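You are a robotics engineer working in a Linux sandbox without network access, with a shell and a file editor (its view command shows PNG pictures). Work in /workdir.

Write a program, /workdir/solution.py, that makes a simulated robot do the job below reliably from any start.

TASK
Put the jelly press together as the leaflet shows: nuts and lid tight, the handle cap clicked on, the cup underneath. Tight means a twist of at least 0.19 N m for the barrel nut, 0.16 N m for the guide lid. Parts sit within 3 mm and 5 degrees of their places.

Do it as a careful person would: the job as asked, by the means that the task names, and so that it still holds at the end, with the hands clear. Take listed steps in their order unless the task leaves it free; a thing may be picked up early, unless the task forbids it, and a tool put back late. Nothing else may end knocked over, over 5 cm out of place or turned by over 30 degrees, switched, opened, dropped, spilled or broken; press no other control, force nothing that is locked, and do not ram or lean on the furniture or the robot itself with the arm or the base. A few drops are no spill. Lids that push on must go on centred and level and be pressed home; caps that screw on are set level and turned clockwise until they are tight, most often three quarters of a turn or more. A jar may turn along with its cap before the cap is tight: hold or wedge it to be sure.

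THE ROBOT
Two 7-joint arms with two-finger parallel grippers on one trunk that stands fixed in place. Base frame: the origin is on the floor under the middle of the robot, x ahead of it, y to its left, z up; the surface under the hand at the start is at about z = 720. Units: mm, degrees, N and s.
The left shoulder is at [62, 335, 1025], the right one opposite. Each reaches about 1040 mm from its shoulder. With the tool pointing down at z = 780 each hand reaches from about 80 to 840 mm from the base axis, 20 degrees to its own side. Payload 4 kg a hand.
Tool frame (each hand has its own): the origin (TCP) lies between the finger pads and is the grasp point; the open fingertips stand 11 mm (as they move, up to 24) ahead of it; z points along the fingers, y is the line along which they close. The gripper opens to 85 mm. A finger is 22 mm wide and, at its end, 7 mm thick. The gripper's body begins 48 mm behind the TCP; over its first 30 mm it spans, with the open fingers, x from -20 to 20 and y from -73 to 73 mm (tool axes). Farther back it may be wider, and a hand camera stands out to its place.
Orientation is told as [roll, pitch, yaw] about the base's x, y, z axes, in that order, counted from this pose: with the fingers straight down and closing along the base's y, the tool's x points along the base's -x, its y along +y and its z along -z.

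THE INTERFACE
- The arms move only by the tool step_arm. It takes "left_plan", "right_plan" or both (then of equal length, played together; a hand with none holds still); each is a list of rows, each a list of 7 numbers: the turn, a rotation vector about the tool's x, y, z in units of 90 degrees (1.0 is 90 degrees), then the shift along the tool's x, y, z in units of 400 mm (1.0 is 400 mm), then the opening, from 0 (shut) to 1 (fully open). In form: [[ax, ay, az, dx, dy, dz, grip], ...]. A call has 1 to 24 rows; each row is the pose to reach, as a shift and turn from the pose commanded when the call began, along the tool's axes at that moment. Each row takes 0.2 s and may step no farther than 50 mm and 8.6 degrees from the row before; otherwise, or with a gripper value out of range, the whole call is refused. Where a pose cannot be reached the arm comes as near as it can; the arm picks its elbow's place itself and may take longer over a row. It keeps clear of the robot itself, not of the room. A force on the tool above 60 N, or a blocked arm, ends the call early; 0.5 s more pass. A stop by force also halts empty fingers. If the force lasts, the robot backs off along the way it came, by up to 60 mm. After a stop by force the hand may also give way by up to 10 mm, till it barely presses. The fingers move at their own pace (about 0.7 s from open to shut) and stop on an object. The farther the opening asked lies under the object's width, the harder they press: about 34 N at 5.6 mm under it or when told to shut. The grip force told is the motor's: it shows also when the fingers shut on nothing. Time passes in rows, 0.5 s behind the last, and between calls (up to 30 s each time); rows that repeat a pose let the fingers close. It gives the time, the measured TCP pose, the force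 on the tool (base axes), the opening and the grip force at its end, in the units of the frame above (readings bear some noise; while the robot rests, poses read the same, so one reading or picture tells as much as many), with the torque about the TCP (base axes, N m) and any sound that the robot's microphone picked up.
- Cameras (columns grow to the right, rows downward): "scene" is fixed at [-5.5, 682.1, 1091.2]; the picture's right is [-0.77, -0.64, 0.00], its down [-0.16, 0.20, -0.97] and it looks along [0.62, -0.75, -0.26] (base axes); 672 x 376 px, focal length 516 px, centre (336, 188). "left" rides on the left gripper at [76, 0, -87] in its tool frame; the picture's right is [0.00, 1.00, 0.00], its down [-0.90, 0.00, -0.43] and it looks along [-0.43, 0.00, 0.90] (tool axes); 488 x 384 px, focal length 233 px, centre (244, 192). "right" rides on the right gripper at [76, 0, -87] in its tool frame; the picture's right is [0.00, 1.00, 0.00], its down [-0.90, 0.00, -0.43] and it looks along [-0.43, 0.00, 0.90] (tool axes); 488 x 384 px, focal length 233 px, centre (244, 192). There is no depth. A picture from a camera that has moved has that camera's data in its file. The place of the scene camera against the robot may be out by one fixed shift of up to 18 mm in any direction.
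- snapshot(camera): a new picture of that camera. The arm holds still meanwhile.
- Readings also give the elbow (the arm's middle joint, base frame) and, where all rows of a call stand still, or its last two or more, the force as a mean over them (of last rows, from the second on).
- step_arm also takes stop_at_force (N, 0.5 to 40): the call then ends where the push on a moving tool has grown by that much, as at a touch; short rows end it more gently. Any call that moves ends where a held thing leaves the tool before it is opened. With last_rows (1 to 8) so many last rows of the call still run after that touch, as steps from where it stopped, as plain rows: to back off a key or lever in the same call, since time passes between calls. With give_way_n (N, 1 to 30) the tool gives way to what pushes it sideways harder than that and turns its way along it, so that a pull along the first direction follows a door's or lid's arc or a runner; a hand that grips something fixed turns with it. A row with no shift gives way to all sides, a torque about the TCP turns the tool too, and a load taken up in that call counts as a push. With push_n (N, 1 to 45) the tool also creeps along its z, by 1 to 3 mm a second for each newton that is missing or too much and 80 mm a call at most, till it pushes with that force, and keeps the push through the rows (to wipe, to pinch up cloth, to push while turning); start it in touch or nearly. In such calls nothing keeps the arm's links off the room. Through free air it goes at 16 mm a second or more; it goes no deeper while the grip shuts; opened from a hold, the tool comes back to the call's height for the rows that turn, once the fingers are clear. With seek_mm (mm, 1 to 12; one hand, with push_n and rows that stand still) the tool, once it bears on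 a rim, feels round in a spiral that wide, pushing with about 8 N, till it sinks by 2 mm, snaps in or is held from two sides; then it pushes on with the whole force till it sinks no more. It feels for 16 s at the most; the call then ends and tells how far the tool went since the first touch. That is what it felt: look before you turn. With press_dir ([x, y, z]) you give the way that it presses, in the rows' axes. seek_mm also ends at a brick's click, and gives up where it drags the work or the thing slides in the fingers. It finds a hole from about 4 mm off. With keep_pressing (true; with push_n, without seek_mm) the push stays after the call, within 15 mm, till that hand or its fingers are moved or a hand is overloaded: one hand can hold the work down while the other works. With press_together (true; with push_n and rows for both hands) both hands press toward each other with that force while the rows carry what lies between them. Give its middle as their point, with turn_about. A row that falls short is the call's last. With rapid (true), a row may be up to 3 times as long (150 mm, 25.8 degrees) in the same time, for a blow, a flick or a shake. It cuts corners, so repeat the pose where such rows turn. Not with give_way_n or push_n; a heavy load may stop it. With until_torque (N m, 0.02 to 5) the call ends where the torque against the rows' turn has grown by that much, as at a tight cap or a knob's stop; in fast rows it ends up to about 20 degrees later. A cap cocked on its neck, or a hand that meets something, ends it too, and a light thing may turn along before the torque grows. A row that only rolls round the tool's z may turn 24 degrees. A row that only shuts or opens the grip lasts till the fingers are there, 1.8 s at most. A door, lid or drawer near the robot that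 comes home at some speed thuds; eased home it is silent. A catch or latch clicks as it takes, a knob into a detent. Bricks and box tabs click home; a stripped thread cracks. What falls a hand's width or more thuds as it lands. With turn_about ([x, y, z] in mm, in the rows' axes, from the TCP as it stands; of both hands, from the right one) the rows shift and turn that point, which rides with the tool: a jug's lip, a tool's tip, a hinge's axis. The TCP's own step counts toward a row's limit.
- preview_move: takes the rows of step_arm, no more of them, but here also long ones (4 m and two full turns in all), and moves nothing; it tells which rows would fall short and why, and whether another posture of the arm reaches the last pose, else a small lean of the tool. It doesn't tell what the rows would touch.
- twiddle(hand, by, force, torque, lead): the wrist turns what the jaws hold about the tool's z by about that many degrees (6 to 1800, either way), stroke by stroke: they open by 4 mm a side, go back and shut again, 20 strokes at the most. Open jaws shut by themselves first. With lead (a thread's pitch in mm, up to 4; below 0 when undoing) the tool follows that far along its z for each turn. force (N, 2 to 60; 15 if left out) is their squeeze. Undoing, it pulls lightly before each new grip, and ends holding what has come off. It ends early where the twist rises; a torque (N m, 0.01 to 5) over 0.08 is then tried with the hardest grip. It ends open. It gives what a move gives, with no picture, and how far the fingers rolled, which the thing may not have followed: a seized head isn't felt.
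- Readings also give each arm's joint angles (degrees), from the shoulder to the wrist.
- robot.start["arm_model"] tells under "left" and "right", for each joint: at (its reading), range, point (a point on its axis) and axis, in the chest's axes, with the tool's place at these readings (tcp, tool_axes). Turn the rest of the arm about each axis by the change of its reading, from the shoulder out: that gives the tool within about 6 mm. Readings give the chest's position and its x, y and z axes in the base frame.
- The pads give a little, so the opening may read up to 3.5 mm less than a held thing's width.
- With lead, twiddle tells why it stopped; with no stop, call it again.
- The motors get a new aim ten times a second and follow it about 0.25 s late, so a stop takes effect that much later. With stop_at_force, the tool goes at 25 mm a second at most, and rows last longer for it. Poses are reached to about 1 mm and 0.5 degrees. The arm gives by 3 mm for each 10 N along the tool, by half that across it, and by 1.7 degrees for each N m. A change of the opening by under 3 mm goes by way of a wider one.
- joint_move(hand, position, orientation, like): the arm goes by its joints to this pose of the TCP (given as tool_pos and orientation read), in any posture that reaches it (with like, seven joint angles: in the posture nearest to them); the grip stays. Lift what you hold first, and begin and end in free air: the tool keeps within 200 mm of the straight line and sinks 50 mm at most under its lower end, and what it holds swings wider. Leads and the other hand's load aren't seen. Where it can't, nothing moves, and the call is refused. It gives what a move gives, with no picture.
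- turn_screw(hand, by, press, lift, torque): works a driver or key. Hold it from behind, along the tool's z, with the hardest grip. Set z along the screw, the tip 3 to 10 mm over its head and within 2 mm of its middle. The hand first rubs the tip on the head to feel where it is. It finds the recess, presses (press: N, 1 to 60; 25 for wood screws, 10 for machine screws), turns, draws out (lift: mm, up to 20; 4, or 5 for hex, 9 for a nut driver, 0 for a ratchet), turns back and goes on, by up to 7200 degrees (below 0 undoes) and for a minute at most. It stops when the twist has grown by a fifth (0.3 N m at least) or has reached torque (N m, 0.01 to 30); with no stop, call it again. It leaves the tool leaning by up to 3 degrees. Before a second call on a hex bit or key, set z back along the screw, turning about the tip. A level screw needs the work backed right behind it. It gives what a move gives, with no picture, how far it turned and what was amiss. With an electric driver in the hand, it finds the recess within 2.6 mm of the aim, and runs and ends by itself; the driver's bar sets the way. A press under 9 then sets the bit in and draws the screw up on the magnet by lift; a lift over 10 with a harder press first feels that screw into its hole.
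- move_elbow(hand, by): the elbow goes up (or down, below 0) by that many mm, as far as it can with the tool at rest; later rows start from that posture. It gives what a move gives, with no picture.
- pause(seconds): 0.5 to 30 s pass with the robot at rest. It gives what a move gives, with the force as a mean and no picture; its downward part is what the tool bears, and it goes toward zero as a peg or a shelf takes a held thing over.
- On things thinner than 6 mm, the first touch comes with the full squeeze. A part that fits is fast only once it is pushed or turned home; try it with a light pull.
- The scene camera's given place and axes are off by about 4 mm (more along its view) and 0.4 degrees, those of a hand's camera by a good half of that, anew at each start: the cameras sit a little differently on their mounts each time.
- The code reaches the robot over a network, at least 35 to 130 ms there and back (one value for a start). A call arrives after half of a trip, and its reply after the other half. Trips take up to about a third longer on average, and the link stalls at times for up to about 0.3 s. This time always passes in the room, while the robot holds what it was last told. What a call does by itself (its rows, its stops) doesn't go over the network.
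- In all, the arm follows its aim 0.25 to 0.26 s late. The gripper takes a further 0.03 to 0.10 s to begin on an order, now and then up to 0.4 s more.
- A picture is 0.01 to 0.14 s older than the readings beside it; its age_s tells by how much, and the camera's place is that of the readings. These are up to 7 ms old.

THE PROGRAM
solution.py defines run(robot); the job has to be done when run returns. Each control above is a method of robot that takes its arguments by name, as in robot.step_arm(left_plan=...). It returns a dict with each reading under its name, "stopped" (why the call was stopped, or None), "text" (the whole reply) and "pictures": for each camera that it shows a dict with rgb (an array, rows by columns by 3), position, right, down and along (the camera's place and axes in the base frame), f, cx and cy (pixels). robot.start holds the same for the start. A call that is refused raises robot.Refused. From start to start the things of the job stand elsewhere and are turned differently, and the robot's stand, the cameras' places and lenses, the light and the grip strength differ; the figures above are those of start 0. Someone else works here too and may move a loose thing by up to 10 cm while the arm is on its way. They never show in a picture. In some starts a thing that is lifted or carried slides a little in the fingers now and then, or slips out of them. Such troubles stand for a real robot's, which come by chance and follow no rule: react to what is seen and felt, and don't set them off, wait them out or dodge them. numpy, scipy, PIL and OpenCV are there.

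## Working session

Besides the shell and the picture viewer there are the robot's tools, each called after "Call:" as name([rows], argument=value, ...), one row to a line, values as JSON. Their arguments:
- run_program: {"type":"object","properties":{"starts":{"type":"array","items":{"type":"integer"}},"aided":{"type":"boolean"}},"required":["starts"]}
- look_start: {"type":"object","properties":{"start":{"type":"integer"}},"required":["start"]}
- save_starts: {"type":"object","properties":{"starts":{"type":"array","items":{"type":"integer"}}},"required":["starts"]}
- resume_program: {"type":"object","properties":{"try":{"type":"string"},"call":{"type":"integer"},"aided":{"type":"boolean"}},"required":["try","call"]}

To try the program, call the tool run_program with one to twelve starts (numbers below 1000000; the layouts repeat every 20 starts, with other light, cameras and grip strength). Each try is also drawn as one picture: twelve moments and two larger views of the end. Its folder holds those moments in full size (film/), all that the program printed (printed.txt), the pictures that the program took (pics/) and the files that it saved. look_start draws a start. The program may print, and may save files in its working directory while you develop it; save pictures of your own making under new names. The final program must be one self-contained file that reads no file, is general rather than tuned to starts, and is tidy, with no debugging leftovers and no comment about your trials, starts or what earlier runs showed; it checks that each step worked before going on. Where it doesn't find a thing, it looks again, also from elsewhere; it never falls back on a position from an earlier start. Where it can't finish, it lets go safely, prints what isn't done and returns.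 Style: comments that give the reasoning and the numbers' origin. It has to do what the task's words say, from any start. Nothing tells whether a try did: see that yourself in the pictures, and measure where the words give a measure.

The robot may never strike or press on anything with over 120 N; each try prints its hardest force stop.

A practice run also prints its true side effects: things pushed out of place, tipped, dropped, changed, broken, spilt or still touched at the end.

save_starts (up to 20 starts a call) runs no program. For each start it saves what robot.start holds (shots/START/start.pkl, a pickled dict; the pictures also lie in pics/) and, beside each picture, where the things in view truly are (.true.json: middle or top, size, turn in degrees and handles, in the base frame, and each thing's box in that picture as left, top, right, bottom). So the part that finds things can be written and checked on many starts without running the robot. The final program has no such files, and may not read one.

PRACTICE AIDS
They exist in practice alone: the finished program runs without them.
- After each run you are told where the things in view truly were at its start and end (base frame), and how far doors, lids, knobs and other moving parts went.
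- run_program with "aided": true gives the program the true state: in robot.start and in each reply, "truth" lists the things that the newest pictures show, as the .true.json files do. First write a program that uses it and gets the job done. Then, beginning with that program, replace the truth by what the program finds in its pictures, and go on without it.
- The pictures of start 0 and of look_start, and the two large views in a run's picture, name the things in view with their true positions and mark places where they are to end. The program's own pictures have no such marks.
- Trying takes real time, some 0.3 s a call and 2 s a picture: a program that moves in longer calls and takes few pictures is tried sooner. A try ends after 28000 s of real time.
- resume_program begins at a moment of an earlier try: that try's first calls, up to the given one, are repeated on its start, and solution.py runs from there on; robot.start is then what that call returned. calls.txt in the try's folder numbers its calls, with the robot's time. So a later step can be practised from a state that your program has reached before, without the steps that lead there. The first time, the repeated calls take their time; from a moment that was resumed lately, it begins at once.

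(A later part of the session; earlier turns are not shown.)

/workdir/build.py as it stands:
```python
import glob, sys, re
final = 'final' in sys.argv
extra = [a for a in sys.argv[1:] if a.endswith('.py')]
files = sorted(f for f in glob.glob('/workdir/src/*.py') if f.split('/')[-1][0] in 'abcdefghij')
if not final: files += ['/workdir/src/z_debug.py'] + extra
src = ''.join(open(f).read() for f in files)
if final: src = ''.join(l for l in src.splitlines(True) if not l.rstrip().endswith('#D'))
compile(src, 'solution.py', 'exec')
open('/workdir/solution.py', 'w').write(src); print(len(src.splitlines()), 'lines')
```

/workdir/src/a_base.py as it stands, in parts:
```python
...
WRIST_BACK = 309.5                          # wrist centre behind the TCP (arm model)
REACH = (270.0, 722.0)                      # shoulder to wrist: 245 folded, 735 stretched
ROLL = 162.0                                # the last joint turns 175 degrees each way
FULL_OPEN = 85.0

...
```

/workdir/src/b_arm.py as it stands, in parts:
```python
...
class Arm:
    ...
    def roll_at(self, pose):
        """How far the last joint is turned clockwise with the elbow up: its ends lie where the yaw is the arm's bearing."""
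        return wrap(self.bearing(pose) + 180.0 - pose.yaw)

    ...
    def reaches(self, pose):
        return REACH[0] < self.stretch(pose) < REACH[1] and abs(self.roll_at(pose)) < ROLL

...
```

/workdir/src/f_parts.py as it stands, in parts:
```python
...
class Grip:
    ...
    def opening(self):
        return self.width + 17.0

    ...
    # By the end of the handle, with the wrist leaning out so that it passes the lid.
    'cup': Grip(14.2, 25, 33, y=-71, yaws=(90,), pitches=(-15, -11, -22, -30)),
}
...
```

Call:
run_program(starts=[3])

```text
start 3: the program ran to its end; ended at 29 s after 48 calls; force stops 0; side effects: none; picture: runs/014_start3/film.png
truly, at the start (base frame, mm): press stand middle [568.0, 15.0, 779.0], turned 94.0 degrees; catch cup middle [411.0, -147.0, 741.0], turned 78.0 degrees; press barrel middle [547.0, 200.0, 750.0], turned -5.0 degrees; pierced basket middle [366.0, 208.0, 753.0], turned -120.0 degrees; plunger middle [531.0, -146.0, 784.0], turned -110.0 degrees; handle bar middle [372.0, 44.0, 727.0], turned -88.0 degrees; barrel nut middle [420.0, -13.0, 728.0], turned -126.0 degrees; barrel nut middle [445.0, 119.0, 728.0], turned -100.0 degrees; guide lid middle [698.0, -171.0, 736.0], turned -80.0 degrees; handle cap middle [362.0, -54.0, 728.0], turned -137.0 degrees; red tape gun middle [471.0, 323.0, 749.0], turned 2.0 degrees; address label middle [668.0, 326.0, 795.0], turned -90.0 degrees; label feeder middle [701.0, 326.0, 757.0], turned -90.0 degrees; brown carton right wall middle [497.0, 496.0, 724.0], turned to 2.0 degrees (shut 90.0, open 0.0); brown carton right top flap middle [618.0, 496.0, 724.0], turned to -0.0 degrees (shut 90.0, open 0.0); brown carton back wall middle [497.0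, 526.0, 731.0], turned to 178.0 degrees (shut 90.0, open 0.0)
truly, at the end (base frame, mm): press stand middle [568.0, 15.0, 779.0], turned 94.0 degrees; catch cup middle [411.0, -147.0, 741.0], turned 78.0 degrees; press barrel middle [547.0, 200.0, 750.0], turned -5.0 degrees; pierced basket middle [366.0, 208.0, 753.0], turned -120.0 degrees; plunger middle [531.0, -146.0, 784.0], turned -110.0 degrees; handle bar middle [372.0, 44.0, 727.0], turned -88.0 degrees; barrel nut middle [420.0, -13.0, 728.0], turned -126.0 degrees; barrel nut middle [445.0, 119.0, 728.0], turned -100.0 degrees; guide lid middle [698.0, -171.0, 736.0], turned -80.0 degrees; handle cap middle [362.0, -54.0, 728.0], turned -137.0 degrees; red tape gun middle [471.0, 323.0, 749.0], turned 2.0 degrees; address label middle [668.0, 326.0, 795.0], turned -90.0 degrees; label feeder middle [701.0, 326.0, 757.0], turned -90.0 degrees; leaflet middle [856.0, 36.0, 853.0], turned -91.0 degrees; brown carton right wall middle [497.0, 496.0, 724.0], turned to 2.0 degrees (shut 90.0, open 0.0); brown carton right top flap middle [618.0, 496.0, 724.0], turned to -0.0 degrees (shut 90.0, open 0.0)
truly, parts that move: brown carton right wall turns from 90 (shut) to 0 (open) degrees: 2 at the start, 2 to 2 on the way, 2 at the end; brown carton right top flap turns from 90 (shut) to 0 (open) degrees: -0 at the start, -0 to -0 on the way, -0 at the end; brown carton back wall turns from 90 (shut) to 0 (open) degrees: 178 at the start, 178 to 178 on the way, 178 at the end
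```

```bash
cd /workdir && cut -c1-330 runs/014_start3/log.txt
```

```text
   16 790 700 every row is in reach
   16 790 704 every row is in reach
   16 790 708 every row is in reach
   16 790 712 every row is in reach
   16 790 716 every row is in reach
   16 790 720 every row is in reach
   16 790 724 every row is in reach
   16 790 728 every row is in reach
   16 790 732 every row is in reach
   16 790 736 every row is in reach
   16 790 740 every row is in reach
   16 790 744 left hand would fall short: row 1 (row 1: joint 4 at its end (1 is at the shoulder); short by 9.0 mm and 0.0 degrees; no clear posture reaches the last pose from here; it does with the tool turned by [0.0, -15.0, 0.0] degrees about the base axes)
   16 950 700 every row is in reach
   16 950 704 every row is in reach
   16 950 708 every row is in reach
   16 950 712 every row is in reach
   16 950 716 every row is in reach
   16 950 720 every row is in reach
   16 950 724 every row is in reach
   16 950 728 every row is in reach
   16 950 732 every row is in reach
   16 950 736 every row is in reach
   16 950 740 every row is in reach
   16 950 744 left hand would fall short: row 1 (row 1: joint 4 at its end (1 is at the shoulder); short by 6.0 mm and 0.0 degrees; no clear posture reaches the last pose from here; it does with the tool turned by [0.0, -15.0, 0.0] degrees about the base axes)
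   21 715 None [-0.4  0.7 -0.4] 0.1 [ 27.7  58.3   6.2  29.2  -5.3  92.7 -24.7]
   21 722 None [ 0.3  1.4 -0.9] 0.1 [ 27.1  60.7   6.1  24.   -5.5  95.4 -24.6]
   22 728 None [ 0.6  0.6 -0.3] 0.1 [ 26.6  63.4   6.2  18.2  -5.7  98.7 -24.7]
   23 732 None [ 0.2  1.  -1.1] 0.3 [ 26.5  64.1   6.4  16.6  -5.6  99.2 -24.6]
   27 90 67 True
   27 60 97 True
   27 30 127 True
   27 0 157 True
   27 -30 -173 True
   27 -60 -143 True
   27 preview left hand would fall short: row 23, 24 (row 23: joint 6, 7 at its end (1 is at the shoulder); short by 1.0 mm and 6.0 degrees; another posture of the arm reaches the last pose)
   27 -90 -113 False
   27 preview left hand would fall short: row 20 (row 20: joint 6, 7 at its end (1 is at the shoulder); short by 1.0 mm and 7.0 degrees; another posture of the arm reaches the last pose)
   27 -120 -83 False
   27 -150 -53 True
   27 preview left hand would fall short: row 16 (row 16: joint 6, 7 at its end (1 is at the shoulder); short by 2.0 mm and 8.0 degrees; another posture of the arm reaches the last pose)
   27 -180 -23 False
   27 preview left hand would fall short: row 14 (row 14: joint 6, 7 at its end (1 is at the shoulder); short by 2.0 mm and 8.0 degrees; another posture of the arm reaches the last pose)
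   27 -210 7 False
   27 preview left hand would fall short: row 13 (row 13: joint 6, 7 at its end (1 is at the shoulder); short by 1.0 mm and 9.0 degrees; another posture of the arm reaches the last pose)
   27 -240 37 False
   27 preview left hand would fall short: row 12 (row 12: joint 6, 7 at its end (1 is at the shoulder); short by 2.0 mm and 9.0 degrees; another posture of the arm reaches the last pose)
   27 -270 67 False
```

```bash
cd /workdir && python3 - <<'E'
import re
def sub(p,*pairs):
    p='/workdir/src/'+p; s=open(p).read()
    for a,b in pairs:
        assert s.count(a)==1,(p,a,s.count(a)); s=s.replace(a,b)
    open(p,'w').write(s)
sub('a_base.py',("REACH = (270.0, 722.0)","REACH = (270.0, 728.0)"),("ROLL = 162.0                                # the last joint turns 175 degrees each way\n",""))
sub('b_arm.py',(" < REACH[1] and abs(self.roll_at(pose)) < ROLL"," < REACH[1]"))
sub('f_parts.py',("self.width + 17.0","self.width + 13.0"),("Grip(14.2, 25, 33, y=-71, yaws=(90,), pitches=(-15, -11, -22, -30))","Grip(14.2, 27.5, 33, y=-71, yaws=(90,), pitches=(-14, -8, -22, -30))"))
E
cat > tools/sub.py <<'E'
def sub(p,*pairs):
    p='/workdir/src/'+p; s=open(p).read()
    for a,b in pairs:
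        assert s.count(a)==1,(p,a,s.count(a)); s=s.replace(a,b)
    open(p,'w').write(s)
E
python3 tools/plan_all.py 1 3 16 7; python3 build.py
```

```text
1  barr:L-10 nut:L+0 nut:L+0 bask:L+0 plun:R+0 lid:R+0 bar:L+0 cap:L+0 CUP:NONE 3s
3  barr:L+0 nut:L+0 nut:L+0 bask:L+0 plun:L+0 lid:R+0 bar:R+0 cap:R+0 cup:L-8/side 3s
16  barr:L+0 nut:L+0 nut:L+0 bask:L+0 plun:L+0 lid:R+0 BAR:NONE cap:L-10/c12 cup:L-14 3s
7  barr:L+0 nut:L+0 nut:L+0 bask:L+0 plun:L+0 lid:R+0 bar:L+0 cap:L+0 cup:L-8/c8 4s
1166 lines
```

Call:
run_program(starts=[0,4,12,3], aided=true)

```text
start 0: the program ran to its end; ended at 185 s after 112 calls; force stops 0; side effects: none; picture: runs/015_start0/film.png
truly, at the start (base frame, mm): press stand middle [500.0, 68.0, 779.0], turned -90.0 degrees; catch cup middle [318.0, -54.0, 741.0], turned -17.0 degrees; press barrel middle [525.0, 244.0, 750.0], turned -3.0 degrees; pierced basket middle [354.0, 228.0, 753.0], turned -80.0 degrees; plunger middle [614.0, 166.0, 784.0], turned 71.0 degrees; handle bar middle [345.0, 103.0, 727.0], turned -81.0 degrees; barrel nut middle [634.0, 40.0, 728.0], turned -12.0 degrees; barrel nut middle [287.0, 45.0, 728.0], turned -151.0 degrees; guide lid middle [565.0, -86.0, 736.0], turned 63.0 degrees; handle cap middle [605.0, 113.0, 728.0], turned 19.0 degrees; address label middle [618.0, 376.0, 795.0], turned -90.0 degrees; red tape gun middle [422.0, 373.0, 749.0], turned 2.0 degrees; label feeder middle [651.0, 376.0, 757.0], turned -90.0 degrees; brown carton right wall middle [447.0, 546.0, 724.0], turned to 2.0 degrees (shut 90.0, open 0.0); brown carton back wall middle [447.0, 576.0, 731.0], turned to 178.0 degrees (shut 90.0, open 0.0); brown carton back top flap middle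 [572.0, 576.0, 731.0], turned to 0.0 degrees (shut 90.0, open 0.0)
truly, at the end (base frame, mm): press stand middle [500.0, 68.0, 779.0], turned -90.0 degrees; catch cup middle [318.0, -54.0, 741.0], turned -17.0 degrees; press barrel middle [491.0, 68.0, 822.0], turned 90.0 degrees; pierced basket middle [354.0, 228.0, 753.0], turned -80.0 degrees; plunger middle [614.0, 166.0, 784.0], turned 71.0 degrees; handle bar middle [345.0, 103.0, 727.0], turned -81.0 degrees; barrel nut middle [634.0, 40.0, 728.0], turned -12.0 degrees; barrel nut middle [287.0, 45.0, 728.0], turned -151.0 degrees; guide lid middle [565.0, -86.0, 736.0], turned 63.0 degrees; handle cap middle [605.0, 113.0, 728.0], turned 19.0 degrees; red tape gun middle [422.0, 373.0, 749.0], turned 2.0 degrees; address label middle [618.0, 376.0, 795.0], turned -90.0 degrees
truly, parts that move: brown carton right wall turns from 90 (shut) to 0 (open) degrees: 2 at the start, 2 to 2 on the way, 2 at the end; brown carton back wall turns from 90 (shut) to 0 (open) degrees: 178 at the start, 178 to 178 on the way, 178 at the end; brown carton back top flap turns from 90 (shut) to 0 (open) degrees: 0 at the start, 0 to 0 on the way, 0 at the end; brown carton right bottom flap turns from 90 (shut) to 0 (open) degrees: -0 at the start, -0 to -0 on the way, -0 at the end; brown carton back bottom flap turns from 90 (shut) to 0 (open) degrees: 0 at the start, 0 to 0 on the way, 0 at the end; brown carton right top flap turns from 90 (shut) to 0 (open) degrees: -0 at the start, -0 to -0 on the way, -0 at the end
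no arm can bring the nut to its place
no arm can bring the nut to its place
no arm can bring the nut to its place

start 4: the program ran to its end; ended at 681 s after 447 calls; force stops 0; side effects: none; picture: runs/015_start4/film.png
truly, at the start (base frame, mm): press stand middle [450.0, 18.0, 779.0], turned -90.0 degrees; catch cup middle [282.0, -120.0, 741.0], turned 91.0 degrees; press barrel middle [489.0, 183.0, 750.0], turned 177.0 degrees; pierced basket middle [278.0, 202.0, 753.0], turned 161.0 degrees; plunger middle [449.0, -110.0, 784.0], turned -29.0 degrees; handle bar middle [289.0, 99.0, 727.0], turned -53.0 degrees; barrel nut middle [257.0, 14.0, 728.0], turned 165.0 degrees; barrel nut middle [302.0, 18.0, 728.0], turned -75.0 degrees; guide lid middle [579.0, -114.0, 736.0], turned 0.0 degrees; handle cap middle [205.0, 31.0, 728.0], turned 53.0 degrees; address label middle [568.0, 326.0, 795.0], turned -90.0 degrees; red tape gun middle [372.0, 323.0, 749.0], turned 2.0 degrees; label feeder middle [601.0, 326.0, 757.0], turned -90.0 degrees; leaflet middle [733.0, 27.0, 853.0], turned -89.0 degrees
truly, at the end (base frame, mm): press stand middle [450.0, 18.0, 779.0], turned -90.0 degrees; catch cup middle [282.0, -120.0, 741.0], turned 91.0 degrees; press barrel middle [441.0, 18.0, 822.0], turned -90.0 degrees; pierced basket middle [440.0, 18.0, 828.0], turned 134.0 degrees; plunger middle [440.0, 17.0, 862.0], turned -13.0 degrees; handle bar middle [440.0, 18.0, 910.0], turned -90.0 degrees; barrel nut middle [440.0, -47.0, 830.0], turned 150.0 degrees; barrel nut middle [440.0, 83.0, 830.0], turned -89.0 degrees; guide lid middle [441.0, 18.0, 858.0], turned 33.0 degrees; handle cap middle [440.0, 17.0, 925.0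], turned 23.0 degrees; red tape gun middle [372.0, 323.0, 749.0], turned 2.0 degrees; brown carton right bottom flap middle [276.0, 496.0, 724.0], turned to -0.0 degrees (shut 90.0, open 0.0); brown carton right wall middle [397.0, 496.0, 724.0], turned to 2.0 degrees (shut 90.0, open 0.0); brown carton back bottom flap middle [272.0, 526.0, 731.0], turned to 0.0 degrees (shut 90.0, open 0.0); brown carton back wall middle [397.0, 526.0, 731.0], turned to 178.0 degrees (shut 90.0, open 0.0); address label middle [568.0, 326.0, 795.0], turned -90.0 degrees
truly, parts that move: brown carton right top flap turns from 90 (shut) to 0 (open) degrees: -0 at the start, -0 to -0 on the way, -0 at the end; brown carton right wall turns from 90 (shut) to 0 (open) degrees: 2 at the start, 2 to 2 on the way, 2 at the end; brown carton back wall turns from 90 (shut) to 0 (open) degrees: 178 at the start, 178 to 178 on the way, 178 at the end; brown carton right bottom flap turns from 90 (shut) to 0 (open) degrees: -0 at the start, -0 to -0 on the way, -0 at the end; brown carton back bottom flap turns from 90 (shut) to 0 (open) degrees: 0 at the start, 0 to 0 on the way, 0 at the end
no arm can bring the cup to its place
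no arm can bring the cup to its place
no arm can bring the cup to its place

start 12: the program crashed; ended at 59 s after 32 calls; force stops 0; side effects: none; picture: runs/015_start12/film.png
truly, at the start (base frame, mm): press stand middle [638.0, 119.0, 779.0], turned -83.0 degrees; catch cup middle [479.0, -29.0, 741.0], turned -86.0 degrees; press barrel middle [645.0, 295.0, 750.0], turned -9.0 degrees; pierced basket middle [470.0, 170.0, 753.0], turned 145.0 degrees; plunger middle [392.0, 175.0, 784.0], turned -39.0 degrees; handle bar middle [404.0, 80.0, 727.0], turned 29.0 degrees; barrel nut middle [455.0, 295.0, 728.0], turned -136.0 degrees; barrel nut middle [480.0, 91.0, 728.0], turned 16.0 degrees; guide lid middle [635.0, -50.0, 736.0], turned -173.0 degrees; handle cap middle [435.0, 248.0, 728.0], turned 19.0 degrees; red tape gun middle [522.0, 423.0, 749.0], turned 2.0 degrees; address label middle [718.0, 426.0, 795.0], turned -90.0 degrees; brown carton right bottom flap middle [426.0, 596.0, 724.0], turned to -0.0 degrees (shut 90.0, open 0.0); brown carton right wall middle [547.0, 596.0, 724.0], turned to 2.0 degrees (shut 90.0, open 0.0); label feeder middle [751.0, 426.0, 757.0], turned -90.0 degrees; brown carton back bottom flap middle [422.0, 626.0, 731.0], turned to 0.0 degrees (shut 90.0, open 0.0)
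truly, at the end (base frame, mm): press stand middle [638.0, 119.0, 779.0], turned -83.0 degrees; catch cup middle [479.0, -29.0, 741.0], turned -86.0 degrees; press barrel middle [645.0, 295.0, 750.0], turned -9.0 degrees; pierced basket middle [470.0, 170.0, 753.0], turned 145.0 degrees; plunger middle [392.0, 175.0, 784.0], turned -39.0 degrees; handle bar middle [404.0, 80.0, 727.0], turned 29.0 degrees; barrel nut middle [455.0, 295.0, 728.0], turned -136.0 degrees; barrel nut middle [480.0, 91.0, 728.0], turned 16.0 degrees; guide lid middle [635.0, -50.0, 736.0], turned -173.0 degrees; handle cap middle [435.0, 248.0, 728.0], turned 19.0 degrees; leaflet middle [848.0, 138.0, 853.0], turned -90.0 degrees; address label middle [718.0, 426.0, 795.0], turned -90.0 degrees; red tape gun middle [522.0, 423.0, 749.0], turned 2.0 degrees; label feeder middle [751.0, 426.0, 757.0], turned -90.0 degrees; brown carton right bottom flap middle [426.0, 596.0, 724.0], turned to -0.0 degrees (shut 90.0, open 0.0); brown carton back bottom flap middle [422.0, 626.0, 731.0], turned to 0.0 degrees (shut 90.0, open 0.0)
truly, parts that move: brown carton right bottom flap turns from 90 (shut) to 0 (open) degrees: -0 at the start, -0 to -0 on the way, -0 at the end; brown carton right wall turns from 90 (shut) to 0 (open) degrees: 2 at the start, 2 to 2 on the way, 2 at the end; brown carton back bottom flap turns from 90 (shut) to 0 (open) degrees: 0 at the start, 0 to 0 on the way, 0 at the end
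Traceback (most recent call last):
  File "solution.py", line 1132, in run
    job.work()
    ~~~~~~~~^^
  File "solution.py", line 1114, in work
    self.survey()
    ~~~~~~~~~~~^^
  File "solution.py", line 863, in survey
    views += self.look_round(right, self.stand.pose.p) + self.look_round(left, self.stand.pose.p)
             ~~~~~~~~~~~~~~~^^^^^^^^^^^^^^^^^^^^^^^^^^
  File "solution.py", line 849, in look_round
    self.travel(arm, goal)
    ~~~~~~~~~~~^^^^^^^^^^^
  File "solution.py", line 819, in travel
    check(arm.move(way[0], 25) or arm.play(way[1:], opening), 'on the way')
    ~~~~~^^^^^^^^^^^^^^^^^^^^^^^^^^^^^^^^^^^^^^^^^^^^^^^^^^^^^^^^^^^^^^^^^^
  File "solution.py", line 791, in check
    raise Trouble(f'{doing}: {stopped}')
<run_path>.Trouble: on the way: the arm fell short

start 3: the program ran to its end; ended at 169 s after 109 calls; force stops 0; side effects: none; picture: runs/015_start3/film.png
truly, at the start (base frame, mm): press stand middle [568.0, 15.0, 779.0], turned 94.0 degrees; catch cup middle [411.0, -147.0, 741.0], turned 78.0 degrees; press barrel middle [547.0, 200.0, 750.0], turned -5.0 degrees; pierced basket middle [366.0, 208.0, 753.0], turned -120.0 degrees; plunger middle [531.0, -146.0, 784.0], turned -110.0 degrees; handle bar middle [372.0, 44.0, 727.0], turned -88.0 degrees; barrel nut middle [420.0, -13.0, 728.0], turned -126.0 degrees; barrel nut middle [445.0, 119.0, 728.0], turned -100.0 degrees; guide lid middle [698.0, -171.0, 736.0], turned -80.0 degrees; handle cap middle [362.0, -54.0, 728.0], turned -137.0 degrees; red tape gun middle [471.0, 323.0, 749.0], turned 2.0 degrees; address label middle [668.0, 326.0, 795.0], turned -90.0 degrees; label feeder middle [701.0, 326.0, 757.0], turned -90.0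 degrees; brown carton right wall middle [497.0, 496.0, 724.0], turned to 2.0 degrees (shut 90.0, open 0.0); brown carton right top flap middle [618.0, 496.0, 724.0], turned to -0.0 degrees (shut 90.0, open 0.0); brown carton back wall middle [497.0, 526.0, 731.0], turned to 178.0 degrees (shut 90.0, open 0.0)
truly, at the end (base frame, mm): press stand middle [568.0, 15.0, 779.0], turned 94.0 degrees; catch cup middle [411.0, -147.0, 741.0], turned 78.0 degrees; press barrel middle [578.0, 15.0, 822.0], turned 95.0 degrees; pierced basket middle [366.0, 208.0, 753.0], turned -120.0 degrees; plunger middle [531.0, -146.0, 784.0], turned -110.0 degrees; handle bar middle [372.0, 44.0, 727.0], turned -88.0 degrees; barrel nut middle [420.0, -13.0, 728.0], turned -126.0 degrees; barrel nut middle [445.0, 119.0, 728.0], turned -100.0 degrees; guide lid middle [698.0, -171.0, 736.0], turned -80.0 degrees; handle cap middle [362.0, -54.0, 728.0], turned -137.0 degrees; red tape gun middle [471.0, 323.0, 749.0], turned 2.0 degrees
truly, parts that move: brown carton right wall turns from 90 (shut) to 0 (open) degrees: 2 at the start, 2 to 2 on the way, 2 at the end; brown carton right top flap turns from 90 (shut) to 0 (open) degrees: -0 at the start, -0 to -0 on the way, -0 at the end; brown carton back wall turns from 90 (shut) to 0 (open) degrees: 178 at the start, 178 to 178 on the way, 178 at the end; brown carton right bottom flap turns from 90 (shut) to 0 (open) degrees: -0 at the start, -0 to -0 on the way, -0 at the end; brown carton back bottom flap turns from 90 (shut) to 0 (open) degrees: 0 at the start, 0 to 0 on the way, 0 at the end; brown carton left bottom flap turns from 90 (shut) to 0 (open) degrees: 0 at the start, 0 to 0 on the way, 0 at the end; brown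 carton back top flap turns from 90 (shut) to 0 (open) degrees: 0 at the start, 0 to 0 on the way, 0 at the end
no arm can bring the nut to its place
no arm can bring the nut to its place
no arm can bring the nut to its place
```

```bash
cd /workdir; wc -l src/*.py; grep -v " pic " runs/015_start4/log.txt | cut -c1-250
```

```text
   80 src/a_base.py
  164 src/b_arm.py
  148 src/c_shapes.py
  197 src/d_vision.py
  103 src/e_room.py
   73 src/f_parts.py
  371 src/g_job.py
   12 src/x_hand.py
   35 src/x_survey.py
   30 src/z_debug.py
 1213 total
   39 stand [0.61, 0.33, 0.32, 0.61] [436.7314165   15.64385804 720.        ] -89.88137235012513
   86 stand 0.68 err[-0.  -0.1  0.5] yaw-0.1 [array([ 0.12,  0.53,  0.  , -0.15,  0.22,  0.11]), array([ 3.45,  2.31, -0.07, -0.07, -0.16,  0.19])]
   86 found basket 0.84 [278. 202. 720.] err[-0.1  0.4  0.5]
   86 found lid 0.78 [ 579. -114.  720.] err[ 0.1 -0.5  0. ]
   86 found nut 0.77 [257.  15. 720.] err[0.1 0.6 0. ]
   86 found nut 0.76 [302.  18. 720.] err[ 0.1 -0.1  0. ]
   86 found bar 0.76 [289.  99. 720.] err[-0.3  0.2  0. ] yaw-0.7
   86 found cup 0.62 [ 255. -121.  720.] err[-0.7 -0.8  0. ] yaw-0.5
   86 found plunger 0.59 [ 448. -111.  720.] err[-0.5 -0.6  0.5]
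   86 found cap 0.59 [204.  31. 720.] err[-0.6  0.   0. ]
   86 found barrel 0.5 [490. 184. 720.] err[0.7 0.6 0. ] yaw-0.1
   86 preview left hand would fall short: row 16, 17 (row 16: joint 6, 7 at its end (1 is at the shoulder); short by 8.0 mm and 71.0 degrees; another posture of the arm reaches the last pose)
   86 barrel left at [490. 184. 720.] yaw 177 to -90 pitch 0
  105   sees barrel 0.5 [-0.6 -0.6  0. ] err[0.1 0.  0. ] yaw0.0
  113   sees barrel 0.45 [-0.2 -0.1  0. ] err[-0.2 -0.1  0. ] yaw0.1
  115   grip 48.7 22.6 [-0.   0.  57.8]
  119   hold 0.52 0.54 shift [-0.7 -0.   1.1] turn [0.  0.4 0. ] true err[ 0.7 -0.1  0.6] yaw0.2 stand 0.65 err[0.1 0.1 0.5] yaw-0.1
  127   lowered barrel short 0.3 xy [ 0.6 -1. ] [ 0.   0.  -2.2] stopped in row 16 (left hand): the force on the tool changed by as muc
  131   placed barrel 0.59 0.6 [ 0.6 -0.1  1.6] 0.7 true err[-1.  1.  0.] yaw-0.1
  131 preview left hand would fall short: row 7, 8, 9, 10, 11, 12, 13, 14, 15, 16, 17 (row 7: joint 6, 7 at its end (1 is at the shoulder); short by 3.0 mm and 49.0 degrees; another posture of the arm reaches the last pose)
  131 preview left hand would fall short: row 7, 8, 9, 10, 11, 12, 13, 14, 15, 16, 17 (row 7: joint 6, 7 at its end (1 is at the shoulder); short by 3.0 mm and 49.0 degrees; another posture of the arm reaches the last pose)
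  131 preview left hand would fall short: row 7, 8, 9, 10, 11, 12 (row 7: joint 6, 7 at its end (1 is at the shoulder); short by 3.0 mm and 49.0 degrees; another posture of the arm reaches the last pose)
  131 preview left hand would fall short: row 7, 8, 9, 10, 11, 12, 13, 14, 15, 16, 17 (row 7: joint 6, 7 at its end (1 is at the shoulder); short by 3.0 mm and 49.0 degrees; another posture of the arm reaches the last pose)
  131 preview left hand would fall short: row 7, 8, 9, 10, 11, 12, 13, 14, 15, 16 (row 7: joint 6, 7 at its end (1 is at the shoulder); short by 3.0 mm and 49.0 degrees; another posture of the arm reaches the last pose)
  131 preview left hand would fall short: row 7, 8, 9, 10, 11, 12, 13, 14 (row 7: joint 6, 7 at its end (1 is at the shoulder); short by 3.0 mm and 49.0 degrees; another posture of the arm reaches the last pose)
  131 preview left hand would fall short: row 7, 8, 9, 10, 11, 12, 13, 14 (row 7: joint 6, 7 at its end (1 is at the shoulder); short by 3.0 mm and 49.0 degrees; another posture of the arm reaches the last pose)
  131 nut left at [302.  18. 720.] yaw -135 to -125 pitch 0
  136   sees nut 0.56 [ 0.2 -0.2  0. ] err[ 0.3 -0.3  0. ]
  145   sees nut 0.63 [-0.6 -0.4  0. ] err[-0.2 -0.6  0. ]
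  146   grip 24.6 23.1 [-0.8 -0.  28.4]
  150   hold 0.68 0.7 shift [-1.1 -0.   2.2] turn [ 0.  -1.2 -0. ] true err[ 0.2 -0.7 -0.9] tilt1 stand 0.57 err[ 0.4 -0.5  0.5] yaw0.1
  155   lowered nut short 0.0 xy [-0.5 -0.4] [0.1 0.4 0. ] stopped in row 9 (left hand): the force on the tool changed by as much
  162   stroke 254 -79 111 0.7 24.5 [-1.8  0.4  0.2]  [70.0, -360.0]
  174   stroke 232 -57 80 1.35 24.4 [-1.4 -0.1  1. ]  [110.0, -360.0]
  188   stroke 243 -68 82 2.02 24.7 [-1.1  0.6  0. ]  [100.0, -360.0]
  198   stroke 241 -66 81 2.69 23.9 [-1.1  0.   0.2]  [110.0, -360.0]
  212   stroke 241 -66 79 3.36 24.0 [0.7 0.9 1.1]  [110.0, -360.0]
  226   stroke 239 -64 79 4.02 25.1 [1.6 2.  0.2]  [110.0, -360.0]
  237   stroke 239 -64 79 4.69 23.4 [-0.4  0.1 -0.5]  [110.0, -360.0]
  251   stroke 241 -66 84 5.36 24.9 [-1.9  2.   1.1]  [100.0, -360.0]
  264   stroke 244 -68 78 6.02 24.9 [-0.3  1.7  0.9] stopped in row 11 (left hand): the torque grew by the amount asked; th [110.0, -360.0]
  277   twiddle the twist at the wrist rose to the torque asked for 37.0 None
  281   placed nut 0.51 0.53 [-0.   0.1  1.7] -0.0 true err[ 0. -0.  0.]
  281 nut left at [257.  15. 720.] yaw 30 to 40 pitch 0
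  286   sees nut 0.71 [ 0.  -0.3  0. ] err[0.1 0.4 0. ]
  294   sees nut 0.62 [0.3 0.  0. ] err[0.5 0.4 0. ]
  295   grip 24.9 22.6 [-0.5 -0.  28.2]
  299   hold 0.4 0.43 shift [-0.7  0.   2.2] turn [-0.  -2.3 -0. ] true err[ 0.1 -0.1  0.1] stand 0.76 err[0.4 0.3 0.5] yaw-0.3
  305   lowered nut short 0.3 xy [-0.2  0.4] [0.3 0.1 0.7] stopped in row 9 (left hand): the force on the tool changed by as much
  318   stroke 265 -90 100 0.74 25.0 [-0.5  2.8 -0.6]  [80.0, -360.0]
  333   stroke 256 -81 98 1.45 25.0 [-1.9  0.5  0.5]  [90.0, -350.0]
  345   stroke 260 -85 97 2.17 24.8 [-3.5  2.5 -0.2]  [80.0, -350.0]
  357   stroke 258 -83 100 2.89 24.0 [-1.2 -0.1  0.1]  [80.0, -350.0]
  371   stroke 262 -87 100 3.62 24.1 [-0.1  0.5  2.4]  [80.0, -360.0]
  386   stroke 258 -82 100 4.33 24.0 [-4.1  1.3  2.3]  [80.0, -350.0]
  400   stroke 262 -87 99 5.06 24.0 [-0.7  0.1 -0.7]  [80.0, -360.0]
  415   stroke 254 -79 96 5.77 24.0 [-1.  -1.2 -1. ]  [90.0, -350.0]
  426   stroke 257 -82 -12 6.09 24.0 [-1.8 -0.5  0. ] stopped in row 6 (left hand): the torque grew by the amount asked; the [220.0, -210.0]
  438   twiddle the twist at the wrist rose to the torque asked for 11.0 None
  441   placed nut 0.5 0.52 [0.1 0.  0.8] -0.0 true err[-0.1 -0.   0. ]
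  449 basket right at [278. 202. 720.] yaw 165 to 135 pitch 0
  458   sees basket 0.77 [-0.  -0.7  0. ] err[-0.1 -0.3  0.5]
  467   sees basket 0.73 [-0.  -0.1  0. ] err[-0.1 -0.4  0.5]
  469   grip 42.5 22.6 [ 0.4 -0.  74.5]
  473   hold 0.63 0.64 shift [-0.7  0.   1.1] turn [ 0.   0.2 -0. ] true err[ 0.2 -0.1 -0.3] stand 0.71 err[0.2 0.3 0.5] yaw-0.4
  485   lowered basket short -2.1 xy [ 0.2 -0.1] [-0.2 -0.5 -1.1] 
  489   placed basket 0.63 0.64 [-0.1 -0.1 -3.1] 0.0 true err[-1. -0.  0.]
  489 plunger right at [ 448. -111.  720.] yaw 120 to 130 pitch 0
  493   sees plunger 0.59 [0.4 0.3 0. ] err[-0.1 -0.4  0.5]
  498   sees plunger 0.62 [-0.2 -0.3  0. ] err[-0.3 -0.7  0.5]
  500   grip 10.1 23.0 [ -0.    0.  100.5]
  504   hold 0.69 0.7 shift [-0.1  0.   1.1] turn [ 0.  -0.6 -0. ] true err[ 0.1 -0.5  0.5] stand 0.67 err[0.2 0.3 0.5] yaw-0.4
  517   lowered plunger short 1.0 xy [-0.1  0.1] [-0.3 -0.1  0. ] stopped in row 17 (right hand): the force on the tool changed by as mu
  522   placed plunger 0.6 0.63 [-0.1 -0.1  1.4] -0.0 true err[ 1. -0.  0.]
  522 lid right at [ 579. -114.  720.] yaw 91 to 120 pitch 0
  527   sees lid 0.83 [-0.1  0.1  0. ] err[-0.  -0.3  0. ]
  531   sees lid 0.79 [-0.1 -0.1  0. ] err[-0.1 -0.4  0. ]
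  533   grip 58.1 22.7 [ 0.2  0.  32.4]
  538   hold 0.69 0.69 shift [-0.7 -0.   0.6] turn [-0.   0.4  0. ] true err[0.3 0.7 0.2] stand 0.64 err[0.2 0.5 0.5] yaw-0.4
  553   lowered lid short 0.9 xy [ 0.7 -0.1] [ 0.  -0.1  0.4] stopped in row 21 (right hand): the force on the tool changed by as mu
  568   stroke 282 -107 89 0.79 57.9 [ 2.9 -4.3  0.5]  [90.0, -350.0]
  581   stroke 255 -81 97 1.5 57.3 [ 1.3 -4.   0.1]  [90.0, -360.0]
  592   stroke 257 -82 27 1.95 57.1 [ 1.  -1.   0.6] stopped in row 8 (right hand): the torque grew by the amount asked; th [180.0, -260.0]
  604   twiddle the twist at the wrist rose to the torque asked for 16.0 None
  607   placed lid 0.64 0.68 [ 0.5 -0.1 -0.3] -0.0 true err[-1. -0.  0.]
  607 bar right at [289.  99. 720.] yaw 126 to 90 pitch 0
  611   sees bar 0.73 [ 0.  -0.4  0. ] err[-0.3 -0.1  0. ] yaw-0.5
  620   sees bar 0.72 [-0.2 -0.3  0. ] err[-0.5 -0.4  0. ] yaw-0.8
  621   grip 18.3 23.1 [ 0.6  0.  28.5]
  625   hold 0.54 0.61 shift [ 0.9 -0.  -0.4] turn [ 0.  -0.3  0. ] true err[-0.2 -0.5 -0.5] yaw0.2 stand 0.82 err[ 0.2 -0.3  0.5] yaw-0.2
  631   lowered bar short -0.1 xy [0.2 0.3] [ 0.4 -0.9  1. ] 
  636   placed bar 0.71 0.75 [-0.4  0.  -1.4] 0.1 true err[-0. -0.  0.] yaw-0.1 tilt3
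  636 cap right at [204.  31. 720.] yaw 135 to 105 pitch 0
  641   sees cap 0.61 [ 0.8 -0.2  0. ] err[ 0.2 -0.1  0. ]
  649   sees cap 0.57 [-0.5 -0.1  0. ] err[-0.3 -0.2  0. ]
  650   grip 20.0 23.0 [ 0.5 -0.  27.8]
  656   hold 0.38 0.41 shift [-1.5  0.   2.3] turn [0. 2. 0.] true err[-0.  -0.3  0.3] stand 0.74 err[0.4 0.4 0.5] yaw-0.4
  663   lowered cap short -0.3 xy [ 0.6 -0. ] [-0.3 -0.1  3. ] 
  664 press 14 {} None {'stopped': None, 'time': 664.2, 'heard': 'snap'}
  669   placed cap 0.51 0.54 [ 0.3  0.  -0.2] -0.0 true err[-0.   1.   0.5]
  669 preview right hand would fall short: row 14, 15, 16, 17 (row 14: joint 6, 7 at its end (1 is at the shoulder); short by 5.0 mm and 36.0 degrees; another posture of the arm reaches the last pose)
  676 preview left hand would fall short: row 13, 14, 15, 16, 17, 18 (row 13: the arm would meet the robot's body; short by 8.0 mm and 107.0 degrees; another posture of the arm reaches the last pose)
  676 preview right hand would fall short: row 13, 14, 15, 16, 17, 18 (row 13: the arm would meet the robot's body; short by 6.0 mm and 94.0 degrees; another posture of the arm reaches the last pose)
  676 preview right hand would fall short: row 13, 14, 15, 16, 17, 18 (row 13: the arm would meet the robot's body; short by 6.0 mm and 104.0 degrees; another posture of the arm reaches the last pose)
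  676 preview right hand would fall short: row 13, 14, 15, 16, 17, 18 (row 13: the arm would meet the robot's body; short by 14.0 mm and 104.0 degrees; another posture of the arm reaches the last pose)
  676 preview right hand would fall short: row 13, 14, 15 (row 13: joint 6, 7 at its end (1 is at the shoulder); short by 2.0 mm and 47.0 degrees; another posture of the arm reaches the last pose)
  676 preview left hand would fall short: row 13, 14, 15, 16, 17, 18 (row 13: the arm would meet the robot's body; short by 7.0 mm and 100.0 degrees; another posture of the arm reaches the last pose)
  676 preview left hand would fall short: row 13, 14, 15, 16, 17, 18 (row 13: the arm would meet the robot's body; short by 8.0 mm and 113.0 degrees; another posture of the arm reaches the last pose)
  676 preview left hand would fall short: row 13, 14, 15, 16, 17, 18 (row 13: the arm would meet the robot's body; short by 34.0 mm and 111.0 degrees; another posture of the arm reaches the last pose)
  676 preview right hand would fall short: row 13, 14, 15, 16, 17, 18 (row 13: the arm would meet the robot's body; short by 20.0 mm and 101.0 degrees; another posture of the arm reaches the last pose)
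  676 preview left hand would fall short: row 13, 14, 15, 16 (row 13: the arm would meet the robot's body; short by 13.0 mm and 96.0 degrees; another posture of the arm reaches the last pose)
  676 preview right hand would fall short: row 13, 14, 15, 16, 17, 18 (row 13: the arm would meet the robot's body; short by 7.0 mm and 109.0 degrees; another posture of the arm reaches the last pose)
  676 TROUBLE no arm can bring the cup to its place [('left', array([ 330.1,  419.4, 1079.7]), 85.3), ('right', array([ 330.3, -421.5, 1079.6]), 84.8)]
  676 preview left hand would fall short: row 13, 14, 15, 16, 17, 18 (row 13: the arm would meet the robot's body; short by 8.0 mm and 107.0 degrees; another posture of the arm reaches the last pose)
  676 preview right hand would fall short: row 13, 14, 15, 16, 17, 18 (row 13: the arm would meet the robot's body; short by 6.0 mm and 100.0 degrees; another posture of the arm reaches the last pose)
  676 preview left hand would fall short: row 13, 14, 15, 16, 17, 18 (row 13: the arm would meet the robot's body; short by 7.0 mm and 100.0 degrees; another posture of the arm reaches the last pose)
  676 preview right hand would fall short: row 13, 14, 15, 16, 17, 18 (row 13: the arm would meet the robot's body; short by 6.0 mm and 94.0 degrees; another posture of the arm reaches the last pose)
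  676 preview left hand would fall short: row 13, 14, 15, 16, 17, 18 (row 13: the arm would meet the robot's body; short by 8.0 mm and 113.0 degrees; another posture of the arm reaches the last pose)
  676 preview left hand would fall short: row 13, 14, 15, 16, 17, 18 (row 13: the arm would meet the robot's body; short by 34.0 mm and 111.0 degrees; another posture of the arm reaches the last pose)
  676 preview right hand would fall short: row 13, 14, 15, 16, 17, 18 (row 13: the arm would meet the robot's body; short by 6.0 mm and 104.0 degrees; another posture of the arm reaches the last pose)
  676 preview right hand would fall short: row 13, 14, 15, 16, 17, 18 (row 13: the arm would meet the robot's body; short by 14.0 mm and 104.0 degrees; another posture of the arm reaches the last pose)
  676 preview right hand would fall short: row 13, 14, 15 (row 13: joint 6, 7 at its end (1 is at the shoulder); short by 2.0 mm and 47.0 degrees; another posture of the arm reaches the last pose)
  676 preview left hand would fall short: row 13, 14, 15, 16 (row 13: the arm would meet the robot's body; short by 13.0 mm and 96.0 degrees; another posture of the arm reaches the last pose)
  676 preview left hand would fall short: row 13, 14, 15, 16, 17 (row 13: joint 6, 7 at its end (1 is at the shoulder); short by 27.0 mm and 90.0 degrees; another posture of the arm reaches the last pose)
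  676 preview right hand would fall short: row 13, 14, 15, 16, 17, 18 (row 13: the arm would meet the robot's body; short by 20.0 mm and 101.0 degrees; another posture of the arm reaches the last pose)
  676 TROUBLE no arm can bring the cup to its place [('left', array([ 330.1,  419.4, 1079.7]), 85.3), ('right', array([ 330.3, -421.5, 1079.6]), 84.8)]
  676 preview left hand would fall short: row 13, 14, 15, 16, 17, 18 (row 13: the arm would meet the robot's body; short by 8.0 mm and 107.0 degrees; another posture of the arm reaches the last pose)
  676 preview right hand would fall short: row 13, 14, 15, 16, 17, 18 (row 13: the arm would meet the robot's body; short by 6.0 mm and 100.0 degrees; another posture of the arm reaches the last pose)
  676 preview left hand would fall short: row 13, 14, 15, 16, 17, 18 (row 13: the arm would meet the robot's body; short by 7.0 mm and 100.0 degrees; another posture of the arm reaches the last pose)
  676 preview right hand would fall short: row 13, 14, 15, 16, 17, 18 (row 13: the arm would meet the robot's body; short by 6.0 mm and 94.0 degrees; another posture of the arm reaches the last pose)
  676 preview left hand would fall short: row 13, 14, 15, 16, 17, 18 (row 13: the arm would meet the robot's body; short by 8.0 mm and 113.0 degrees; another posture of the arm reaches the last pose)
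  676 preview left hand would fall short: row 13, 14, 15, 16, 17, 18 (row 13: the arm would meet the robot's body; short by 34.0 mm and 111.0 degrees; another posture of the arm reaches the last pose)
  676 preview right hand would fall short: row 13, 14, 15, 16, 17, 18 (row 13: the arm would meet the robot's body; short by 6.0 mm and 104.0 degrees; another posture of the arm reaches the last pose)
  676 preview right hand would fall short: row 13, 14, 15, 16, 17, 18 (row 13: the arm would meet the robot's body; short by 14.0 mm and 104.0 degrees; another posture of the arm reaches the last pose)
  676 preview right hand would fall short: row 13, 14, 15 (row 13: joint 6, 7 at its end (1 is at the shoulder); short by 2.0 mm and 47.0 degrees; another posture of the arm reaches the last pose)
  676 preview left hand would fall short: row 13, 14, 15, 16 (row 13: the arm would meet the robot's body; short by 13.0 mm and 96.0 degrees; another posture of the arm reaches the last pose)
  676 preview left hand would fall short: row 13, 14, 15, 16, 17 (row 13: joint 6, 7 at its end (1 is at the shoulder); short by 27.0 mm and 90.0 degrees; another posture of the arm reaches the last pose)
  676 preview right hand would fall short: row 13, 14, 15, 16, 17, 18 (row 13: the arm would meet the robot's body; short by 20.0 mm and 101.0 degrees; another posture of the arm reaches the last pose)
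  676 TROUBLE no arm can bring the cup to its place [('left', array([ 330.1,  419.4, 1079.7]), 85.3), ('right', array([ 330.3, -421.5, 1079.6]), 84.8)]
  676 END 8 
```

```bash
cd /workdir && for s in 0 3 12; do echo == $s; grep -v " pic " runs/015_start$s/log.txt | grep -v found | cut -c1-330 | awk '!/preview/ || n++<4' | head -24; done
```

```text
== 0
   48 stand [0.66, 0.39, 0.66, 0.21] [490.92340691  66.89671468 720.        ] -89.93293822089572
   96 stand 0.69 err[-0.1 -0.1  0.5] yaw0.0 [array([ 0.13, -0.7 ,  0.84,  0.13,  0.15, -0.18]), array([ 0.09, -0.04, -0.5 ,  0.13,  0.05, -0.02])]
   96 preview left hand would fall short: row 16, 17 (row 16: joint 7 at its end (1 is at the shoulder); short by 7.0 mm and 66.0 degrees; another posture of the arm reaches the last pose)
   96 barrel left at [525. 244. 720.] yaw 177 to -90 pitch 0
  115   sees barrel 0.61 [-0.6 -0.5  0. ] err[-0.5 -0.3  0. ] yaw0.1
  121   sees barrel 0.51 [0.5 0.3 0. ] err[ 0. -0.  0.] yaw0.3
  123   grip 49.0 34.1 [ 0.5 -0.  57.1]
  127   hold 0.56 0.55 shift [-0.3  0.   0.7] turn [-0.   0.7 -0.1] true err[-0.1 -0.2  0.5] yaw-0.2 stand 0.58 err[-0.1 -0.4  0.5] yaw-0.0
  137   lowered barrel short 0.5 xy [ 0.4 -0.2] [ 0.4  0.2 -3. ] stopped in row 16 (left hand): the force on the tool changed by as muc
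  141   placed barrel 0.6 0.67 [0.4 0.  0.9] 0.1 true err[-1.1 -0.1  0. ] yaw0.0
  141 preview left hand would fall short: row 6, 7, 8, 9, 10, 11, 12, 13, 14 (row 6: joint 7 at its end (1 is at the shoulder); short by 6.0 mm and 82.0 degrees; another posture of the arm reaches the last pose)
  141 preview left hand would fall short: row 6, 7, 8, 9, 10, 11, 12, 13, 14, 15, 16, 17 (row 6: joint 7 at its end (1 is at the shoulder); short by 6.0 mm and 82.0 degrees; another posture of the arm reaches the last pose)
  141 preview left hand would fall short: row 6, 7, 8, 9, 10, 11, 12, 13, 14, 15, 16, 17 (row 6: joint 7 at its end (1 is at the shoulder); short by 6.0 mm and 82.0 degrees; another posture of the arm reaches the last pose)
  141 TROUBLE no arm can bring the nut to its place [('left', array([490.2,  67.1, 903.4]), 63.4), ('right', array([ 330.3, -419.7, 1080.2]), 85.1)]
  141 TROUBLE no arm can bring the nut to its place [('left', array([490.2,  67.1, 903.4]), 63.4), ('right', array([ 330.3, -419.7, 1080.2]), 85.1)]
  141 TROUBLE no arm can bring the nut to its place [('left', array([490.2,  67.1, 903.4]), 63.4), ('right', array([ 330.3, -419.7, 1080.2]), 85.1)]
  141 END 1 
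== 3
   40 stand [0.51, 0.32, 0.29, 0.51] [577.58431615  17.14136669 720.        ] 94.67365704595802
   89 stand 0.67 err[-0.4  0.6  0.5] yaw0.5 [array([-0.97,  1.19, -2.81, -0.06, -0.15,  0.16]), array([ 0.67, -1.67, -2.67,  0.05, -0.19, -0.27])]
   89 preview left hand would fall short: row 16, 17 (row 16: joint 7 at its end (1 is at the shoulder); short by 10.0 mm and 85.0 degrees; another posture of the arm reaches the last pose)
   89 barrel left at [547. 201. 720.] yaw 175 to -85 pitch 0
  108   sees barrel 0.55 [ 0.  -0.6  0. ] err[-0.2  0.2  0. ] yaw-0.6
  115   sees barrel 0.54 [ 0.4 -0.5  0. ] err[ 0.2 -0.2  0. ] yaw-0.4
  117   grip 48.8 21.6 [ 0.3 -0.  57.5]
  122   hold 0.58 0.57 shift [-0.4 -0.   0.4] turn [-0.   0.4  0.1] true err[0.1 0.4 1.1] yaw0.1 stand 0.54 err[-0.6  1.1  0.5] yaw0.4
  128   lowered barrel short 0.9 xy [ 0.  -0.5] [ 0.5  1.2 -2.5] stopped in row 16 (left hand): the force on the tool changed by as muc
  133   placed barrel 0.54 0.61 [ 0.4 -0.2  1.5] -0.3 true err[-0.4  1.4  0. ] yaw-0.5
  133 preview left hand would fall short: row 6, 7, 8, 9, 10, 11, 12, 13, 14, 15, 16, 17 (row 6: joint 6, 7 at its end (1 is at the shoulder); short by 6.0 mm and 80.0 degrees; another posture of the arm reaches the last pose)
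  133 preview left hand would fall short: row 6, 7, 8, 9, 10, 11, 12, 13, 14, 15, 16, 17 (row 6: joint 6, 7 at its end (1 is at the shoulder); short by 6.0 mm and 80.0 degrees; another posture of the arm reaches the last pose)
  133 preview left hand would fall short: row 6, 7, 8, 9, 10, 11, 12, 13, 14, 15, 16, 17 (row 6: joint 6, 7 at its end (1 is at the shoulder); short by 6.0 mm and 80.0 degrees; another posture of the arm reaches the last pose)
  142 TROUBLE no arm can bring the nut to its place [('left', array([ 330. ,  421.8, 1080.7]), 85.2), ('right', array([ 330.1, -418.8, 1081.3]), 85.1)]
  142 TROUBLE no arm can bring the nut to its place [('left', array([ 330. ,  421.8, 1080.7]), 85.2), ('right', array([ 330.1, -418.8, 1081.3]), 85.1)]
  142 TROUBLE no arm can bring the nut to its place [('left', array([ 330. ,  421.8, 1080.7]), 85.2), ('right', array([ 330.1, -418.8, 1081.3]), 85.1)]
  142 END 1 
== 12
   42 stand [0.65, 0.37, 0.36, 0.65] [627.73165246 115.6166149  720.        ] -82.97043067661633
   59 END 0 Traceback (most recent call last):
  File "solution.py", line 1132, in run
    job.work()
    ~~~~~~~~^^
  File "solution.py", line 1114, in work
    self.survey()
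    ~~~~~~~~~~~^^
  File "solution.py", line 863, in survey
    views += self.look_round(right, self.stand.pose.p) + self.look_round(left, self.stand.pose.p)
             ~~~~~~~~~~~~~~~^^^^^^^^^^^^^^^^^^^^^^^^^^
  File "solution.py", line 849, in look_round
    self.travel(arm, goal)
    ~~~~~~~~~~~^^^^^^^^^^^
  File "solution.py", line 819, in travel
    check(arm.move(way[0], 25) or arm.play(way[1:], opening), 'on the way')
    ~~~~~^^^^^^^^^^^^^^^^^^^^^^^^^^^^^^^^^^^^^^^^^^^^^^^^^^^^^^^^^^^^^^^^^^
  File "solution.py", line 791, in check
    raise Trouble(f'{doing}: {stopped}')
<run_path>.Trouble: on the way: the arm fell short
```

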